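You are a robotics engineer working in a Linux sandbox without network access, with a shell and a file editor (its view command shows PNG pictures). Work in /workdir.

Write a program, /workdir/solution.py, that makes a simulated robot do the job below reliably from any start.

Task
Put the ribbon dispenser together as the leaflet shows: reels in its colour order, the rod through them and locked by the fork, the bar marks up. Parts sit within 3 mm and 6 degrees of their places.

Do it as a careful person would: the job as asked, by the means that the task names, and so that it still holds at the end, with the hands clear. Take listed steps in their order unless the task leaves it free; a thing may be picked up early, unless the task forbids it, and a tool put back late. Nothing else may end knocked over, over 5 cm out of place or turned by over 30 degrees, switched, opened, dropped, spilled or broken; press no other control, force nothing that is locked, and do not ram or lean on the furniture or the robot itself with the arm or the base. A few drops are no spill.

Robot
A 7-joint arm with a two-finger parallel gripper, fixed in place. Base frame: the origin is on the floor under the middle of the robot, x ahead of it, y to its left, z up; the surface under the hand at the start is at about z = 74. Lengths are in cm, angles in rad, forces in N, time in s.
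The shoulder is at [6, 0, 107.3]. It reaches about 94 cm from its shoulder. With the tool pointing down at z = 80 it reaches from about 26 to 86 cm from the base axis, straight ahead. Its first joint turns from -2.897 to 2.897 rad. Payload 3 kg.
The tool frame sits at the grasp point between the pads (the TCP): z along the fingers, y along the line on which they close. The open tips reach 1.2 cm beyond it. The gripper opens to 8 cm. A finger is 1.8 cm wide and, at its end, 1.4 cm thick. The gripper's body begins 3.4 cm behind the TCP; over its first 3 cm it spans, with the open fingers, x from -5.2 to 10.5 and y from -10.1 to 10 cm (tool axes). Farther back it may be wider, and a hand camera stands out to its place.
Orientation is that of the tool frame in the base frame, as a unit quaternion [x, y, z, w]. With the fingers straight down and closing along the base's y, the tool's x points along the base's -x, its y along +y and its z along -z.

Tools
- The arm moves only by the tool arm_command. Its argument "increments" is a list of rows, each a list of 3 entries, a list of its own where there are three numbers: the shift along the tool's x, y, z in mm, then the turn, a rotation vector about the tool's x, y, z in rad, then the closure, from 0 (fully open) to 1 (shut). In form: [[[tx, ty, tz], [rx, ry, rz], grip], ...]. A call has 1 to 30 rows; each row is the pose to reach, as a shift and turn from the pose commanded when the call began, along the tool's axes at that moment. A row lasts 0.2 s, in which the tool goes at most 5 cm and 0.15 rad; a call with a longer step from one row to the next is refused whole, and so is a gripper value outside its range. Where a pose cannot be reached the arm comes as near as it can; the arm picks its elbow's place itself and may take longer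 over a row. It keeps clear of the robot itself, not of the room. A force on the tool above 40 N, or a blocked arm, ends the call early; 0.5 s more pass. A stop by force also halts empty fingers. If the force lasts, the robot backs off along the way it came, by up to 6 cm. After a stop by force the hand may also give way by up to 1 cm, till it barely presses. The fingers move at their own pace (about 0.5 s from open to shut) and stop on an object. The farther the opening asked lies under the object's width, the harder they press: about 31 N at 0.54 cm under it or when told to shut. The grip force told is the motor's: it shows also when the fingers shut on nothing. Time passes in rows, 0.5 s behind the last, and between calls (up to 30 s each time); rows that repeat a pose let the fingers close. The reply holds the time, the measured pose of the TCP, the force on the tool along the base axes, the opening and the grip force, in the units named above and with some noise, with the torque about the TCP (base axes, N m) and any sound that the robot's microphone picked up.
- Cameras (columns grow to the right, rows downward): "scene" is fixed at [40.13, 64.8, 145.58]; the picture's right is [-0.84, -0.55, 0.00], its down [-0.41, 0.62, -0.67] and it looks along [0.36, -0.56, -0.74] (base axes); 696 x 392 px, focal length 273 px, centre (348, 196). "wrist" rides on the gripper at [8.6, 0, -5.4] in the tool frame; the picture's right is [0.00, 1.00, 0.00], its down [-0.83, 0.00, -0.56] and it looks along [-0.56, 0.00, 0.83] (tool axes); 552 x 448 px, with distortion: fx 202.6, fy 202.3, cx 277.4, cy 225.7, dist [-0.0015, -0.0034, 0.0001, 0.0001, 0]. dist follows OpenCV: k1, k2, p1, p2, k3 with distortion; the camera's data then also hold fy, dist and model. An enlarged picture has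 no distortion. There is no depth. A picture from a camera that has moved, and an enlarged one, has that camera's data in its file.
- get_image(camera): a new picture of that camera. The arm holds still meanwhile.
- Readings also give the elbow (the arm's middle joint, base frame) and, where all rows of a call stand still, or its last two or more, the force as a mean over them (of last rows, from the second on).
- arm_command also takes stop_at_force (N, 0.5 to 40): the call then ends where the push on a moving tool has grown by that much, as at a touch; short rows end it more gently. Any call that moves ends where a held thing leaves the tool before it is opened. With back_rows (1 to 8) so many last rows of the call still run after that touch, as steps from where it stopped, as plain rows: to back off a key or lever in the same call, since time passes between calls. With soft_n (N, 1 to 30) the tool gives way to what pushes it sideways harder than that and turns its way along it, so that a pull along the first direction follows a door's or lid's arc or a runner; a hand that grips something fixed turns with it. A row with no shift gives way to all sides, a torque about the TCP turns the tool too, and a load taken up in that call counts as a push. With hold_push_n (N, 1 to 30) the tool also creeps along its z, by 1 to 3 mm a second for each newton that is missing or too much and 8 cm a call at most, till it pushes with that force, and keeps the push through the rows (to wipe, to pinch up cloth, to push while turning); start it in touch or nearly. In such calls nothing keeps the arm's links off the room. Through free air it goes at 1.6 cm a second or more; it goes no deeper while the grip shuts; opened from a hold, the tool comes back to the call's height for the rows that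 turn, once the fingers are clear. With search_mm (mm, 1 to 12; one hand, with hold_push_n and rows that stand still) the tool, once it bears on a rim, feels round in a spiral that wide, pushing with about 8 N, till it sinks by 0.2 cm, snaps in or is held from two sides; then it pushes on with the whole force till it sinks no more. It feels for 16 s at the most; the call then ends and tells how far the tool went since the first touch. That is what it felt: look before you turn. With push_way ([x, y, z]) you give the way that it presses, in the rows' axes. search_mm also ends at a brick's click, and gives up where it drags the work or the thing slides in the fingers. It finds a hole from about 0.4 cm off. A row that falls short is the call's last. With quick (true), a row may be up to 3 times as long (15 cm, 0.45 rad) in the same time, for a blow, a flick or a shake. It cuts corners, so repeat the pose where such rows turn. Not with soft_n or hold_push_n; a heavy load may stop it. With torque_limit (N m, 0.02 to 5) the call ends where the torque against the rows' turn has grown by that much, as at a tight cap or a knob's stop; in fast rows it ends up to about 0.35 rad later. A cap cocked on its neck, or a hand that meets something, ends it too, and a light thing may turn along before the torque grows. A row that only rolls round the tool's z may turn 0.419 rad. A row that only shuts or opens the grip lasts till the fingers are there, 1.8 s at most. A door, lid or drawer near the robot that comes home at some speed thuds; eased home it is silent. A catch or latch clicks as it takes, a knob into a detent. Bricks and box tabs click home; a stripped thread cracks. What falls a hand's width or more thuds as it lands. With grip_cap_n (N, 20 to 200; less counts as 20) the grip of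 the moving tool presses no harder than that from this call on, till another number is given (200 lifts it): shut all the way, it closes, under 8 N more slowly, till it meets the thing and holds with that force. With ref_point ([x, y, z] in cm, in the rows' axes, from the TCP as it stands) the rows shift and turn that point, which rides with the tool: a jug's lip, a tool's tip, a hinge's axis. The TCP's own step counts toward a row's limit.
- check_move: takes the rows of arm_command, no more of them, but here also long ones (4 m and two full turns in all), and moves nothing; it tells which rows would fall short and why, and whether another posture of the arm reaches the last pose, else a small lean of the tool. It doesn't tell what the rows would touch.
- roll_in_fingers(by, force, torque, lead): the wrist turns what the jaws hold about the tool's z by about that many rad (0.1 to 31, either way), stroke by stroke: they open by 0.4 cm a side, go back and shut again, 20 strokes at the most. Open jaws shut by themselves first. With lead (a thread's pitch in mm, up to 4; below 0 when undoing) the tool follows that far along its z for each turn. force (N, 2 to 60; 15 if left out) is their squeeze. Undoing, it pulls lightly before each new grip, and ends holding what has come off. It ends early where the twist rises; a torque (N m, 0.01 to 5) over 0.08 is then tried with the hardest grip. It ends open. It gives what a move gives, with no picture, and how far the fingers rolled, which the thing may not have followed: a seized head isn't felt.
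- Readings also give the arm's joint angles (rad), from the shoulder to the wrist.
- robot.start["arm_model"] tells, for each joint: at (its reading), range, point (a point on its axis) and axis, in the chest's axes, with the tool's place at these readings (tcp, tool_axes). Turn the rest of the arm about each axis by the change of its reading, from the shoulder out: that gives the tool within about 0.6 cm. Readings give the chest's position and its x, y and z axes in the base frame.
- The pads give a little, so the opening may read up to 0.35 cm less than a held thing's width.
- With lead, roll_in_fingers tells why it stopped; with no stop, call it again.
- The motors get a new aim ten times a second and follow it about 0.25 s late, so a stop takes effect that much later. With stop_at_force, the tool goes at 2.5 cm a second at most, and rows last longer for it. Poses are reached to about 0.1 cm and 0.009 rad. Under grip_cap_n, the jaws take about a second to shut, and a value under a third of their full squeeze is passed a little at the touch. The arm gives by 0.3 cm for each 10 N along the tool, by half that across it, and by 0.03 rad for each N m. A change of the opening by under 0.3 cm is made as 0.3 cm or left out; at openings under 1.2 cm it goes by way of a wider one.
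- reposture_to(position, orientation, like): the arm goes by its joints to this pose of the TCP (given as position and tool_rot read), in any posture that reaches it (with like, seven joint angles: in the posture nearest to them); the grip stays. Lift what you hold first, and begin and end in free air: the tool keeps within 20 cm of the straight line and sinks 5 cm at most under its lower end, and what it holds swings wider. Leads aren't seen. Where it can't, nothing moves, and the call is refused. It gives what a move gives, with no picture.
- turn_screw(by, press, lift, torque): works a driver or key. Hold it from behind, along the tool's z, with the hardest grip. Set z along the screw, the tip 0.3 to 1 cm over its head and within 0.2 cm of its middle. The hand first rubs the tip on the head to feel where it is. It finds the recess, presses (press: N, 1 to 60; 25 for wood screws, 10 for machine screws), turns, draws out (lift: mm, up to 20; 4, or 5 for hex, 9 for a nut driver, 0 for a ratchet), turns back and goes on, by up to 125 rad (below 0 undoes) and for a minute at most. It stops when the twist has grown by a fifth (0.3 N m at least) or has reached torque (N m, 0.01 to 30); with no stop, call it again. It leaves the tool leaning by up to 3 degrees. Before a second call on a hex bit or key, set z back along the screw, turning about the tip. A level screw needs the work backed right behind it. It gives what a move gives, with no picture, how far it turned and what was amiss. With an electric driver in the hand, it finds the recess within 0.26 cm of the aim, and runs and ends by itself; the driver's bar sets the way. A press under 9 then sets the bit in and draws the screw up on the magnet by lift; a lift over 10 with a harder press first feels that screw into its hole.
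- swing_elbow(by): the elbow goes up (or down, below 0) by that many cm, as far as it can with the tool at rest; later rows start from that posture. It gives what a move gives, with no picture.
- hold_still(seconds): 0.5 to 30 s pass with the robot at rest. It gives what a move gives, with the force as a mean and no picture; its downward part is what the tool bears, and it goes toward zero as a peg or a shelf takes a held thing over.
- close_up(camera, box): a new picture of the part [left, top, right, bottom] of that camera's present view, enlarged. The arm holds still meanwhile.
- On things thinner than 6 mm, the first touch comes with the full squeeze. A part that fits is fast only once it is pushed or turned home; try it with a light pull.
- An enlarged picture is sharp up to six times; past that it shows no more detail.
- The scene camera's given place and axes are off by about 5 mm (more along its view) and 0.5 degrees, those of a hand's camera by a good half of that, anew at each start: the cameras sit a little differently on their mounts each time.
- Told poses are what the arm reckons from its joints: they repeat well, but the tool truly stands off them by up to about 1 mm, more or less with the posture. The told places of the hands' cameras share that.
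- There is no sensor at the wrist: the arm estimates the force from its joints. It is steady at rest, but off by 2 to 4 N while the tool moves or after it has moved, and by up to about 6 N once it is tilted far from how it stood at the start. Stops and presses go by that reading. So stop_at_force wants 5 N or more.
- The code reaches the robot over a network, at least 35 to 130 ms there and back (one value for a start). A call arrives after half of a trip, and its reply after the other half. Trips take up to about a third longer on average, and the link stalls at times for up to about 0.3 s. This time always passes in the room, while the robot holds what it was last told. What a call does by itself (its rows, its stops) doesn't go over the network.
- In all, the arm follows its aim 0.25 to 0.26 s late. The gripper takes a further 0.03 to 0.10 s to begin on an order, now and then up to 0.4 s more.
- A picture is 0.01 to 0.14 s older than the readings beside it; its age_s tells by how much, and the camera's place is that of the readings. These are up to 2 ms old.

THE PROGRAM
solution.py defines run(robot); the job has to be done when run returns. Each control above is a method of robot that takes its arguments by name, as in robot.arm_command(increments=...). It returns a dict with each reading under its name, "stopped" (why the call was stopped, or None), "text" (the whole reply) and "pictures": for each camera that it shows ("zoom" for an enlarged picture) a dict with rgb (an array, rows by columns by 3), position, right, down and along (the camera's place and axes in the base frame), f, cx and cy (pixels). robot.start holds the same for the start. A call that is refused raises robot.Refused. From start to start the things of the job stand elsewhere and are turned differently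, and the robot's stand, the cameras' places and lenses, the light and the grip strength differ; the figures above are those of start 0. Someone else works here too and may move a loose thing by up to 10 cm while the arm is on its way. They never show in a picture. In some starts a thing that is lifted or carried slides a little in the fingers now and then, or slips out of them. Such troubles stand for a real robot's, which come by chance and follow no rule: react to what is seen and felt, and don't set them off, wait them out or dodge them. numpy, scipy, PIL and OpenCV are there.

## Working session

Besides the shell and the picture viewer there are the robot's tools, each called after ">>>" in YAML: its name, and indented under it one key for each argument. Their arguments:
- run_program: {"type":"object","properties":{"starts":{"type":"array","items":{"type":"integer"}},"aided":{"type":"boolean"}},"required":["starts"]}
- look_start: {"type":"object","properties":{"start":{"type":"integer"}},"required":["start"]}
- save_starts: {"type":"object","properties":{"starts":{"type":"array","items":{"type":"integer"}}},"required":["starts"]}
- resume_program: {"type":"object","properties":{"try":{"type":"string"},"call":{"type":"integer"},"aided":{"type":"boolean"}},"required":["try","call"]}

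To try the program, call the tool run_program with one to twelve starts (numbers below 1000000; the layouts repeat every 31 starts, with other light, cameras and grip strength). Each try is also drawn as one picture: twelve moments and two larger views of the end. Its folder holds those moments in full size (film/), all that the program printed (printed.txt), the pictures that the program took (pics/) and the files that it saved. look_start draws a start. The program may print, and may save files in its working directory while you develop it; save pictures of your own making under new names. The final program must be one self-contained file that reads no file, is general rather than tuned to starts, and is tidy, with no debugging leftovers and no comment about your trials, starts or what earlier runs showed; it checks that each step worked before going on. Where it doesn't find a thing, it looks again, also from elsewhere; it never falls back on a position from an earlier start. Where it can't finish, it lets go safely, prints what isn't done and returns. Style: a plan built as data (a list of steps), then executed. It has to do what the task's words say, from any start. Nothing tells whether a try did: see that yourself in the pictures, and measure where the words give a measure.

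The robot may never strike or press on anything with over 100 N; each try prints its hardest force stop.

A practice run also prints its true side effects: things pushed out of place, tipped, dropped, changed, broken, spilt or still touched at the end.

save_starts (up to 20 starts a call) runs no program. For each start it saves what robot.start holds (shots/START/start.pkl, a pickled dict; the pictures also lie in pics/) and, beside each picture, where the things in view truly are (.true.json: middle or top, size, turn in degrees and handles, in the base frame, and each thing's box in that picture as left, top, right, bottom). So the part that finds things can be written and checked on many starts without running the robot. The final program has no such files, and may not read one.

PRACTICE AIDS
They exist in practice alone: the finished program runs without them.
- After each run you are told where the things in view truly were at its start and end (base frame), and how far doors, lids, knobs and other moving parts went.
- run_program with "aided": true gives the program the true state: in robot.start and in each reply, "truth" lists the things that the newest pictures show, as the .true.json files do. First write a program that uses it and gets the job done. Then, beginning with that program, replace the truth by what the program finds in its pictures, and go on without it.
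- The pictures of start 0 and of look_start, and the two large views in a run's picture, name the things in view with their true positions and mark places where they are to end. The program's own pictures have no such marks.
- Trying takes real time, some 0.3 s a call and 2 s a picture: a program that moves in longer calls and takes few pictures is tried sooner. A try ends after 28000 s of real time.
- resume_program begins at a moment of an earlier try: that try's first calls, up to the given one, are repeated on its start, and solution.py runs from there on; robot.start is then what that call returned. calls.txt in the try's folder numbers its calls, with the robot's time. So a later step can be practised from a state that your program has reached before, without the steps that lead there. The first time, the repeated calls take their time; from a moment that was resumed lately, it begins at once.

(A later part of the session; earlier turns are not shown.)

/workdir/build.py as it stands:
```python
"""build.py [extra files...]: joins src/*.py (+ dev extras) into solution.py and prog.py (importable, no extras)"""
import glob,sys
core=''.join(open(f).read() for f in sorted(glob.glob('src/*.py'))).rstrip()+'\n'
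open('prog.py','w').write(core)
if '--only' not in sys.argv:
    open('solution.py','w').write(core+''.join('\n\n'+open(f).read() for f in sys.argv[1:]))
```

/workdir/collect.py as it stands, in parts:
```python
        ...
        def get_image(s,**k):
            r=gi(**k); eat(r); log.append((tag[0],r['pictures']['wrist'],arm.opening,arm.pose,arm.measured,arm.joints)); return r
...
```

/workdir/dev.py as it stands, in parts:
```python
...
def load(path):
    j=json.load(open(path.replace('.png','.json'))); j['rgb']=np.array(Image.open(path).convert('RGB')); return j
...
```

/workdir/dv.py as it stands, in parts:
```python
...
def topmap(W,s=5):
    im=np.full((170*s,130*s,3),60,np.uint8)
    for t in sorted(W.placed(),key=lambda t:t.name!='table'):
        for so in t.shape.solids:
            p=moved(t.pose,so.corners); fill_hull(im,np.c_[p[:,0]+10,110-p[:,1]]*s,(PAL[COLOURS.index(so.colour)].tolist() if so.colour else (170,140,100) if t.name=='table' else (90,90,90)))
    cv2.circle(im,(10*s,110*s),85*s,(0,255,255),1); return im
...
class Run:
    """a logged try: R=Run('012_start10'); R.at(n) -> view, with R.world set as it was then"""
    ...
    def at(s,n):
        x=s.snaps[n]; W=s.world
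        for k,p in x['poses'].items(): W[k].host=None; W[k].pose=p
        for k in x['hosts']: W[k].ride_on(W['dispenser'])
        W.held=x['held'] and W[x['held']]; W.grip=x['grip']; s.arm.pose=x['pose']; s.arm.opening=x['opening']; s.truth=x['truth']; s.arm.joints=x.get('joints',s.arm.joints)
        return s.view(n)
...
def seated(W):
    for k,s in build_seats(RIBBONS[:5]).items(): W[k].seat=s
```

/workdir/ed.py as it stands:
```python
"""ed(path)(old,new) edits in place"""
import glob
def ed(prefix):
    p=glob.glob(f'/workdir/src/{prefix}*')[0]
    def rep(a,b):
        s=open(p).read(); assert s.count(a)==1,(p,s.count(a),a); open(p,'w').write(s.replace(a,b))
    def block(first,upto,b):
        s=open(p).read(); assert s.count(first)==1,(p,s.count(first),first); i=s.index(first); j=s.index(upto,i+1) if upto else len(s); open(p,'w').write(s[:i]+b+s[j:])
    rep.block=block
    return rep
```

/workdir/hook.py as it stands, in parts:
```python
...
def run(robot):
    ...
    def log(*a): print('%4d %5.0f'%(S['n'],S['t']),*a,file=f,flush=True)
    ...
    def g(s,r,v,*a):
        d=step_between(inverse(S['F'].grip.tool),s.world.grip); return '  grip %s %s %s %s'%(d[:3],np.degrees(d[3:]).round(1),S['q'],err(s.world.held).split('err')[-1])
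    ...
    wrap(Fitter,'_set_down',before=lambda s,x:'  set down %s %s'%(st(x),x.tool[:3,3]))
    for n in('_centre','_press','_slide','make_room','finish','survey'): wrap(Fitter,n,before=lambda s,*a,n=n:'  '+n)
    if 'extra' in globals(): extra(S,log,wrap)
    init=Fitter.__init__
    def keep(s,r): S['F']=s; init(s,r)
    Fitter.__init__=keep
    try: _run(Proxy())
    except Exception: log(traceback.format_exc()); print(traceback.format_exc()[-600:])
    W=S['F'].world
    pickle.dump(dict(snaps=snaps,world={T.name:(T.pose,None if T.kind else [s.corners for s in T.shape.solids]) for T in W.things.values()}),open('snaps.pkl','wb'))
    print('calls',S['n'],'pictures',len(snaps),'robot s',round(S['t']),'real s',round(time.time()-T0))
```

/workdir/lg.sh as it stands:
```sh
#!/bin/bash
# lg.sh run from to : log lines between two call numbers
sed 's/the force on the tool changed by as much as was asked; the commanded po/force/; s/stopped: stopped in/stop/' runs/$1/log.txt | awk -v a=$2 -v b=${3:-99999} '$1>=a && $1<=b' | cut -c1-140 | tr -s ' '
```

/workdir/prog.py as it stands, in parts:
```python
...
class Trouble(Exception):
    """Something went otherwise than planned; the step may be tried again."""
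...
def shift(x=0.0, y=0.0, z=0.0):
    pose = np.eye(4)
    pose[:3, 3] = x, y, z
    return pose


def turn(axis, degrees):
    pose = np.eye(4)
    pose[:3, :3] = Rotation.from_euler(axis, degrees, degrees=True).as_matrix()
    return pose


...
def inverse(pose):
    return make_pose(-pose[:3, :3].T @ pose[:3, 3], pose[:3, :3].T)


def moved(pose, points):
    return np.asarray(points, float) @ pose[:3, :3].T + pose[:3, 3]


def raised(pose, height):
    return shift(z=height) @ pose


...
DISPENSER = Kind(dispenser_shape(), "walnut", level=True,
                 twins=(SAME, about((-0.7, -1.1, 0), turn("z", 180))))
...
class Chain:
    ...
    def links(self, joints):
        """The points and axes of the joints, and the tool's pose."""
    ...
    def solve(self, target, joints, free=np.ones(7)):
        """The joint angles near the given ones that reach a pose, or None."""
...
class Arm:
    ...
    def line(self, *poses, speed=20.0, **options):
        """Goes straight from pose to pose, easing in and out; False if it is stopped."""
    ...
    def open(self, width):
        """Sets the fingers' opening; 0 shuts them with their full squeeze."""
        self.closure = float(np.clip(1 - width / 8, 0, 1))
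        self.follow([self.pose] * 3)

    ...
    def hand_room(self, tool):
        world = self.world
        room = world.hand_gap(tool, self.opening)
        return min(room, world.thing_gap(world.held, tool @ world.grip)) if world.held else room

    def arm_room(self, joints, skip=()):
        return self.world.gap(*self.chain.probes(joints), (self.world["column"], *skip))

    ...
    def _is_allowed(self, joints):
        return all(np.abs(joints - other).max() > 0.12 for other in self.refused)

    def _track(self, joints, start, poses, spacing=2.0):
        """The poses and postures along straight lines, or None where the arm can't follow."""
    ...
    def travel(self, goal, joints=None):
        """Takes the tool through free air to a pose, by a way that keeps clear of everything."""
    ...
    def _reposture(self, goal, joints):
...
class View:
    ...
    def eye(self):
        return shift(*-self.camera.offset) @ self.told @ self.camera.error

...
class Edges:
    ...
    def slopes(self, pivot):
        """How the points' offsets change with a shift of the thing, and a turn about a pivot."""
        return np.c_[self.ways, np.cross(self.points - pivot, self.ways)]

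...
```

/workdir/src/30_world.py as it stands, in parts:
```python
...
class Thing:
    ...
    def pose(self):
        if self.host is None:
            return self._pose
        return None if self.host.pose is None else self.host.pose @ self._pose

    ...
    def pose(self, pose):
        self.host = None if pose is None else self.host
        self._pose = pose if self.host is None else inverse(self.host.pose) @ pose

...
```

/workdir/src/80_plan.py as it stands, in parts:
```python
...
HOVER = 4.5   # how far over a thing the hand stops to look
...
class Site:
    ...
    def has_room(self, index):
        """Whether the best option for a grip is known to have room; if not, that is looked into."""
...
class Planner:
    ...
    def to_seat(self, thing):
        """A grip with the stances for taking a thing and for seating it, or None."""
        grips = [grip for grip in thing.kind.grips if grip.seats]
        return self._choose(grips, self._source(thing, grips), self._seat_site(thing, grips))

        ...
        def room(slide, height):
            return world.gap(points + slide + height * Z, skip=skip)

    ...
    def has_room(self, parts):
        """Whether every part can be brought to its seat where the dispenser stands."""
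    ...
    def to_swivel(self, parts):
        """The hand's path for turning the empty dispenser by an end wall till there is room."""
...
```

```bash
cd /workdir && ./lg.sh 015_start3 343 400; cat > /tmp/r3.py <<'E'
import sys; sys.path.insert(0,'/workdir')
from dv import *
R=Run('015_start3'); W=R.world; seated(W); R.at(330); T=W['rod']; A=R.arm
move=R.planner.to_seat(T); g,a,b=move
print(a.tool,b.path[0],b.joints,a.joints)
cv2.imwrite('/tmp/a.png',topmap(W)[...,::-1])
W.held=T; W.grip=inverse(g.tool); A.pose=raised(a.tool,HOVER); A.joints=a.joints; A.opening=.8
print('room here',A.room(A.pose,A.joints),'there',A.room(b.path[0],b.joints))
A.line=lambda *a,**k:True; A._reposture=lambda *a:True
try: A.travel(b.path[0],b.joints); print('ok')
except Trouble as e: print(e)
for q in np.linspace(a.joints,b.joints,15):
    t=A.chain.links(q)[2]; print(t[:3,3],round(A.hand_room(t),2),round(A.arm_room(q),2))
E
python3 /tmp/r3.py
```

```text
 343 592 find rod [42.03 18.79 74.87] err[ 0.03 0.09 -0.03] q0.48(e0.71)/1 [341, 343]
 343 592 take w0.86 c0.0 2/0 r0.14
 346 599 confirm [42.11 18.73 74.91] err[0.11 0.03 0.01] q0.47(e0.77)
 350 607 took 0.72
 350 607 insert 0/-15 r0.32
 350 607 !! _insert there is no clear way to a pose
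 350 607 INSTALL rod
 350 607 insert 0/-15 r0.32
 350 607 !! _insert there is no clear way to a pose
 350 607 INSTALL rod
 350 607 set down 2/0 r0.10 [37.71 16.22 75.3 ]
 352 614 stop row 15: force [37.75, 16.27, 75.34] [3.3, 1.9, 0.2]
 354 617 INSTALL rod
 359 627 find rod [42.19 18.8 74.83] err[ 0.09 0.1 -0.07] q0.35(e0.63)/1 [357, 359]
 359 627 take w0.86 c0.0 2/0 r0.11
 362 634 confirm [42.2 18.73 74.85] err[ 0.1 0.03 -0.05] q0.40(e0.71)
 366 642 took 0.76
 366 642 insert 0/-15 r0.32
 370 649 grip [-0.15 0.03 0.02] [-0. 0. 0.1] q0.57(e0.89) [-0.06 -0.01 0. ]
 370 649 disp [58.6 12.16 74.09] yaw 49.61 q0.08(e0.38)
 372 654 grip [-0.15 0.04 0.03] [-0. 0. 0.1] q0.42(e0.83) [-0.05 0.07 -0.02]
 375 664 misses [5.47 0.05 0.16] [ 5.47 -0.05 -0.02]
 377 668 INSTALL rod
 382 674 find rod [62.48 16.59 78.17] err[-0.02 -0.01 0.07] q0.46(e0.75)/1 [380, 382]
 382 674 misses [5.28 0.1 2.78] [ 5.28 -0.08 0.06]
 382 674 _press
 382 674 misses [5.28 0.1 2.78] [ 5.28 -0.08 0.06]
 385 679 disp [58.59 12.33 74.09] yaw 49.59 q0.00(e0.08)
 387 686 stop row 18: force [67.2, 22.23, 78.15] [1.8, 0.7, -1.7]
 389 691 INSTALL rod
 393 697 find rod [59.03 12.56 78.28] err[-0.07 -0.04 0.28] q0.52(e0.79)/1 [391, 393]
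 393 697 misses [0.02 0.18 2.41] [ 0.02 -0.05 0.17]
 393 697 INSTALL fork
 397 702 find fork [ 70.5 -12.48 75.17] err[-0. 0.12 -0.03] q0.43(e0.67)/1 [395, 397]
 397 702 take w5.20 c1.7 6/-2 r0.21
 400 707 confirm [ 70.48 -12.5 75.17] err[-0.02 0.1 -0.03] q0.48(e0.72)
[[ 0.502  0.865 -0.017 39.518]
 [ 0.864 -0.502 -0.03  14.514]
 [-0.034 -0.    -0.999 75.32 ]
 [ 0.     0.     0.     1.   ]] [[-0.65  -0.734  0.197 65.533]
 [-0.76   0.628 -0.168 20.425]
 [-0.    -0.259 -0.966 84.334]
 [ 0.     0.     0.     1.   ]] [ 0.351  0.529  0.     1.99  -0.456  0.538 -0.128] [-0.204  0.203  0.5    2.773 -0.516  0.246 -3.393]
room here 2.4522851244464627 there 1.9742162813657043
there is no clear way to a pose
[39.511 14.519 79.821] 2.45 3.0
[41.58  15.06  80.057] 2.73 3.0
[43.618 15.559 80.291] 3.0 3.0
[45.626 16.02  80.523] -0.11 3.0
[47.603 16.449 80.756] 0.13 3.0
[49.55  16.85  80.995] 0.57 3.0
[51.467 17.229 81.243] 0.77 3.0
[53.351 17.593 81.506] 1.03 3.0
[55.204 17.95  81.79 ] 1.3 3.0
[57.022 18.307 82.103] 1.51 3.0
[58.806 18.674 82.45 ] 1.09 3.0
[60.551 19.059 82.839] 1.1 3.0
[62.257 19.472 83.278] 1.15 3.0
[63.919 19.924 83.774] 1.54 3.0
[65.533 20.425 84.334] 1.97 3.0
```

```bash
cd /workdir && cat >> /tmp/r3.py <<'E'
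print(A.chain.low,A.chain.high)
for lift in (3,7,12,20):
    o=A._track(A.joints,A.pose,[raised(A.pose,lift)]); k=A._track(b.joints,b.path[0],[raised(b.path[0],lift)])
    print(lift,o and o[-1][1],k and k[-1][1])
    if o and k:
        print([(round(A.hand_room(A.chain.links(q)[2]),1),round(A.arm_room(q),1)) for q in np.linspace(o[-1][1],k[-1][1],12)], [round(A.room(*p),1) for p in o+k])
E
python3 /tmp/r3.py | tail -9
```

```text
[60.551 19.059 82.839] 1.1 3.0
[62.257 19.472 83.278] 1.15 3.0
[63.919 19.924 83.774] 1.54 3.0
[65.533 20.425 84.334] 1.97 3.0
[-2.802 -1.668 -2.802  0.6   -2.802 -0.516 -3.588] [2.802 1.668 2.802 2.977 2.802 3.064 2.017]
3 None [ 0.341  0.468  0.016  1.998 -0.433  0.589 -0.157]
7 None [ 0.33   0.393  0.035  1.997 -0.4    0.662 -0.195]
12 None [ 0.322  0.311  0.052  1.978 -0.361  0.759 -0.24 ]
20 None [ 0.316  0.21   0.069  1.907 -0.309  0.926 -0.305]
```

```bash
cd /workdir && python3 - <<'E'
from ed import ed
r=ed('40')
r("""            step = slopes.T @ np.linalg.solve(slopes @ slopes.T + np.eye(6), error)
""","""            pull = slopes.T @ np.linalg.solve(slopes @ slopes.T + np.eye(6), error)
            slopes *= np.where(pull < 0, joints > self.low, joints < self.high)
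            step = slopes.T @ np.linalg.solve(slopes @ slopes.T + np.eye(6), error)
""")
E
python3 build.py --only; python3 /tmp/r3.py | tail -27 | grep -v '^\[[0-9]'
```

```text
 [ 0.     0.     0.     1.   ]] [ 0.351  0.529  0.     1.99  -0.456  0.538 -0.128] [-0.204  0.203  0.5    2.773 -0.516  0.246 -3.393]
room here 2.4522851244464627 there 1.9742162813657043
ok
[-2.802 -1.668 -2.802  0.6   -2.802 -0.516 -3.588] [2.802 1.668 2.802 2.977 2.802 3.064 2.017]
3 [-0.427  0.077  0.787  2.807 -0.25   0.315 -3.588] [ 0.341  0.468  0.016  1.998 -0.433  0.589 -0.157]
[(3.0, 3.0), (3.0, 3.0), (np.float64(3.0), 3.0), (3.0, 3.0), (3.0, 3.0), (3.0, 3.0), (3.0, 3.0), (3.0, 3.0), (3.0, 3.0), (3.0, 3.0), (3.0, 3.0), (3.0, 3.0)] [3.0, 3.0, 3.0, 3.0]
7 [-1.611  0.227  1.92   2.798 -0.505  0.503 -3.411] [ 0.33   0.393  0.035  1.997 -0.4    0.662 -0.195]
[(3.0, 3.0), (3.0, 3.0), (3.0, 3.0), (3.0, 3.0), (3.0, 3.0), (3.0, 3.0), (3.0, 3.0), (3.0, 3.0), (3.0, 3.0), (3.0, 3.0), (3.0, 3.0), (3.0, 3.0)] [3.0, 3.0, 3.0, 3.0, 3.0, 3.0, 3.0, 3.0]
12 [-1.778  0.452  2.096  2.769 -0.628  0.744 -3.318] [ 0.322  0.311  0.052  1.978 -0.361  0.759 -0.24 ]
[(3.0, 3.0), (3.0, 3.0), (3.0, 3.0), (3.0, 3.0), (3.0, 3.0), (3.0, 3.0), (3.0, 3.0), (3.0, 3.0), (3.0, 3.0), (3.0, 3.0), (3.0, 3.0), (3.0, 3.0)] [3.0, 3.0, 3.0, 3.0, 3.0, 3.0, 3.0, 3.0, 3.0, 3.0, 3.0, 3.0]
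20 [-1.865  0.666  2.278  2.691 -0.595  1.043 -3.308] [ 0.316  0.21   0.069  1.907 -0.309  0.926 -0.305]
[(3.0, 3.0), (3.0, 3.0), (3.0, 3.0), (3.0, 3.0), (3.0, 3.0), (3.0, 3.0), (3.0, 3.0), (3.0, 3.0), (3.0, 3.0), (3.0, 3.0), (3.0, 3.0), (3.0, 3.0)] [3.0, 3.0, 3.0, 3.0, 3.0, 3.0, 3.0, 3.0, 3.0, 3.0, 3.0, 3.0, 3.0, 3.0, 3.0, 3.0, 3.0, 3.0, 3.0, 3.0]
```

```bash
cd /workdir && python3 - <<'E'
from ed import ed
r=ed('40')
r("""            joints = self.chain.solve(pose, joints)
            if joints is None:
                return None
""","""            before, joints = joints, self.chain.solve(pose, joints)
            if joints is None or np.abs(joints - before)[:3].max() > 0.1 * (1 + spacing):
                return None
""")
E
python3 build.py --only; python3 /tmp/r3.py | tail -27 | grep -v '^\[[0-9(]'; grep -n "def along_path" -A14 src/10_geom.py; cat t3.py
```

```text
 [ 0.     0.     0.     1.   ]] [[-0.65  -0.734  0.197 65.533]
 [-0.76   0.628 -0.168 20.425]
 [-0.    -0.259 -0.966 84.334]
 [ 0.     0.     0.     1.   ]] [ 0.351  0.529  0.     1.99  -0.456  0.538 -0.128] [-0.204  0.203  0.5    2.773 -0.516  0.246 -3.393]
room here 2.4522851244464627 there 1.9742162813657043
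there is no clear way to a pose
[-2.802 -1.668 -2.802  0.6   -2.802 -0.516 -3.588] [2.802 1.668 2.802 2.977 2.802 3.064 2.017]
3 [-0.427  0.077  0.787  2.807 -0.25   0.315 -3.588] [ 0.341  0.468  0.016  1.998 -0.433  0.589 -0.157]
7 None [ 0.33   0.393  0.035  1.997 -0.4    0.662 -0.195]
12 None [ 0.322  0.311  0.052  1.978 -0.361  0.759 -0.24 ]
20 None [ 0.316  0.21   0.069  1.907 -0.309  0.926 -0.305]
80:def along_path(poses, spacing=1.5):
81-    """The given poses, and others on the straight ways between them."""
82-    yield poses[0]
83-    for start, end in zip(poses, poses[1:]):
84-        distance, angle = apart(start, end)
85-        yield from between(start, end, int(np.ceil((distance + angle / 4) / spacing - 0.01)))
86-
87-
88-def unit(vectors):
89-    return vectors / np.maximum(np.linalg.norm(vectors, axis=-1, keepdims=True), 1e-9)
90-
91-
92-def heading(vector):
93-    return np.degrees(np.arctan2(vector[1], vector[0]))
94-
from dv import *
ORDER=['red','pink','yellow','green','blue']
def desc(st):
    t=st.tool; return '%.0f/%.0f r%.2f'%(np.degrees(np.arcsin(-t[2,0])),np.degrees(np.arcsin(t[2,1])),st.room)
def rehearse(W,A,verbose=True):
    PL=Planner(W,A); seats=build_seats(ORDER); D=W['dispenser']; t=time.time()
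    if not PL.has_room(seats):
        path,_=PL.to_swivel(seats); old=D.pose; D.pose=path[-1]@inverse(path[1])@D.pose; print('   swivel',np.round(apart(old,D.pose)),'%.1fs'%(time.time()-t))
    for name,seat in seats.items():
        T=W[name]; t=time.time(); out=''
        if T.kind is DIVIDER and T.pose[2,2]<0: T.pose=T.pose@turn('y',180)
        for k in range(5):
            m=PL.to_seat(T,seat)
            if m: out+=' SEAT w%.1f c%.1f %s>%s short %.1f'%(m[0].width,m[0].cost,desc(m[1]),desc(m[2]),np.linalg.norm((m[2].tool@inverse(m[0].tool))[:3,3]-(D.pose@seat.pose)[:3,3])); break
            m=PL.to_table(T)
            if m: T.pose=m[2].tool@inverse(m[0].tool); out+=' TABLE w%.1f c%.1f %s>%s;'%(m[0].width,m[0].cost,desc(m[1]),desc(m[2])); continue
            try: path,_=PL.to_slide(T)
            except Trouble as e: out+=' '+str(e); break
            d=path[2][:3,3]-path[1][:3,3]; T.pose=shift(*d)@T.pose; out+=' SLIDE %s lean%.0f;'%(np.round(d[:2]),np.degrees(np.arcsin(-path[1][2,0])))
        if k>1 or 'no way' in out or name in('fork','rod') or (m[0].cost>.3): print('  ',name,out,'%.1fs'%(time.time()-t))
        T.pose=D.pose@seat.pose; T.ride_on(D)
if __name__=='__main__':
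    for n in list(map(int,sys.argv[1:])) or STARTS:
        print('==',n); rehearse(*offline(n))
```

```bash
cd /workdir && python3 - <<'E'
from ed import ed
r=ed('40')
r("""            before, joints = joints, self.chain.solve(pose, joints)
            if joints is None or np.abs(joints - before)[:3].max() > 0.1 * (1 + spacing):
                return None
""","""            joints = self.chain.solve(pose, joints)
            if joints is None:
                return None
""")
r("""            pull = slopes.T @ np.linalg.solve(slopes @ slopes.T + np.eye(6), error)
            slopes *= np.where(pull < 0, joints > self.low, joints < self.high)
""","")
r("""            count = int(np.abs((end[1] - start[1]) * (4, 4, 2, 4, 2, 2, 1)).max() / 0.15) + 2
            arc = [(self.chain.links(angles)[2], angles)
                   for angles in np.linspace(start[1], end[1], count)]
            way = arc[count // 2::-3] + arc[count // 2::3] + arc + out + back
            if all(self._is_allowed(angles) for _, angles in arc[3:]) \\
                    and all(self.room(*point) > need for point in way):
                return ((not leaving or self.line(*leaving)) and self._reposture(*end)
                        and (not coming or self.line(*coming[-2::-1], goal)))
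        raise Trouble("there is no clear way to a pose")
""","""            if self._can_swing(start[1], end[1], need) \\
                    and all(self.room(*point) > need for point in out + back):
                return ((not leaving or self.line(*leaving)) and self._reposture(*end)
                        and (not coming or self.line(*coming[-2::-1], goal)))
        for share, spread in itertools.product((0.5, 0.2, 0.8), np.linspace(0.1, 0.5, 40)):
            via = self.joints + share * (joints - self.joints) + self.random.normal(0, spread, 7)
            via = via.clip(self.chain.low, self.chain.high)
            if self._can_swing(self.joints, via, need) and self._can_swing(via, joints, need):
                return (self._reposture(self.chain.links(via)[2], via)
                        and self._reposture(goal, joints))
        raise Trouble("there is no clear way to a pose")

    def _can_swing(self, start, end, need):
        \"\"\"Whether there is room all along the way from one posture to another.\"\"\"
        count = int(np.abs((end - start) * (4, 4, 2, 4, 2, 2, 1)).max() / 0.15) + 2
        arc = list(np.linspace(start, end, count))
        return all(map(self._is_allowed, arc[3:])) and all(
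            self.room(self.chain.links(angles)[2], angles) > need
            for angles in arc[count // 2::-3] + arc[count // 2::3] + arc)
""")
r("""        self.refused = []    # postures to which the robot would not go
""","""        self.refused = []    # postures to which the robot would not go
        self.random = np.random.default_rng(0)
""")
E
python3 build.py --only; sed -i 's/A._reposture=lambda \*a:True/A._reposture=lambda *a:print("via",a[0][:3,3],a[1]) or True/' /tmp/r3.py; python3 /tmp/r3.py | tail -27 | grep -v '^\[[0-9(]' | head -8
python3 - <<'E'
s=open('/workdir/t3.py').read()
s=s.replace("""    if not PL.has_room(seats):
        path,_=PL.to_swivel(seats)""","""    seated(W); parts=[W[k] for k in seats]
    if not PL.has_room(parts):
        path,_=PL.to_swivel(parts)""").replace("PL.to_seat(T,seat)","PL.to_seat(T)")
open('/workdir/t3.py','w').write(s)
E
python3 t3.py 11 13 14 19
```

```text
 [-0.76   0.628 -0.168 20.425]
 [-0.    -0.259 -0.966 84.334]
 [ 0.     0.     0.     1.   ]] [ 0.351  0.529  0.     1.99  -0.456  0.538 -0.128] [-0.204  0.203  0.5    2.773 -0.516  0.246 -3.393]
room here 2.4522851244464627 there 1.9742162813657043
via [62.107 19.803 90.847] [ 0.178  0.288  0.11   2.313 -0.481  0.135 -1.785]
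via [65.533 20.425 84.334] [ 0.351  0.529  0.     1.99  -0.456  0.538 -0.128]
ok
[-2.802 -1.668 -2.802  0.6   -2.802 -0.516 -3.588] [2.802 1.668 2.802 2.977 2.802 3.064 2.017]
== 11
   swivel [ 7. 20.] 42.3s
   rod  TABLE w2.8 c1.0 30/-1 r0.17>-0/-2 r0.17; SEAT w0.9 c0.0 2/0 r0.19>0/-15 r0.31 short 3.0 0.6s
   fork  TABLE w5.2 c1.5 2/-3 r0.18>0/0 r0.45; SEAT w2.4 c0.8 30/0 r0.10>-60/0 r0.45 short 0.9 3.0s
== 13
   swivel [ 6. 20.] 23.4s
   rod  SEAT w0.9 c0.0 -0/0 r0.57>0/-0 r0.47 short 3.0 0.1s
   fork  SLIDE [-4.  0.] lean25; SLIDE [-2.  0.] lean30; SLIDE [-7.  1.] lean30; SLIDE [ 0. 11.] lean20; SEAT w2.4 c0.8 13/-3 r0.10>-80/-0 r0.45 short 0.9 10.5s
== 14
   rod  SEAT w0.9 c0.0 -0/0 r0.57>-0/-0 r0.47 short 3.0 0.1s
   fork  SEAT w2.4 c1.2 4/13 r0.10>-60/0 r0.20 short 0.9 1.9s
== 19
   rod  TABLE w0.9 c0.4 -1/-0 r0.53>2/0 r0.27; SEAT w0.9 c0.0 -2/0 r0.19>0/-0 r0.47 short 3.0 0.5s
   fork  TABLE w2.4 c0.5 -1/-1 r0.09>0/0 r0.28; SEAT w2.4 c0.8 30/0 r0.10>-60/0 r0.45 short 1.8 5.3s
```

```bash
cd /workdir && python3 - <<'E'
s=open('hook.py').read()
s=s.replace("    W=S['F'].world\n","""    W=S['F'].world
    try:
        T=robot.get_image(camera='wrist').get('truth') or []; T=T['things'] if isinstance(T,dict) else T
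        T2=robot.get_image(camera='scene').get('truth') or []; T2=T2['things'] if isinstance(T2,dict) else T2
        T={x['name']:x for x in T+T2}
        if T:
            D=T['ribbon dispenser']; fr=shift(*D['centre'])@turn('z',D['yaw'])@shift(*-DISPENSER.shape.centre)
            if fr[:3,0]@W['dispenser'].pose[:3,0]<0: fr=shift(*D['centre'])@turn('z',D['yaw']+180)@shift(*-DISPENSER.shape.centre)
            out=[]
            for p in S['F'].parts:
                key={'divi':'divider'}.get(p.name[:4],p.name.split()[0]); c=moved(fr@p.seat.pose,p.shape.centre)
                d=min([np.linalg.norm(c-x['centre']) for n,x in T.items() if key in n] or [-1]); out.append('%s %.2f'%(p.name[:3],d))
            print('END',', '.join(out)); log('END',', '.join(out))
    except Exception: print(traceback.format_exc()[-300:])
""")
open('hook.py','w').write(s)
import pickle
d=pickle.load(open('runs/015_start7/snaps.pkl','rb')); print([ (x['name'],x['yaw']) for x in d['snaps'][-1]['truth']])
E
python3 build.py hook.py
```

```text
[('ribbon dispenser', -62.0), ('ribbon reel', 118.0), ('ribbon reel', 118.0), ('ribbon reel', 118.0), ('ribbon reel', -62.0), ('ribbon reel', 118.0), ('reel divider', -62.0), ('reel divider', -62.0), ('reel divider', -62.0), ('reel divider', -62.0), ('reel rod', -63.0), ('locking fork', 118.0), ('measuring bar', 118.0), ('parts board', -92.0), ('dispenser leaflet', -91.0), ('purple ribbon reel', -90.0)]
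```

```bash
cd /workdir && sed -i "s/key={'divi':'divider'}.get(p.name\[:4\],p.name.split()\[0\])/key={'divi':'divider'}.get(p.name[:4],'n reel' if 'reel' in p.name else p.name)/" hook.py && python3 build.py hook.py && python3 -c "import ast;ast.parse(open('solution.py').read())"
```

```text
(no output)
```

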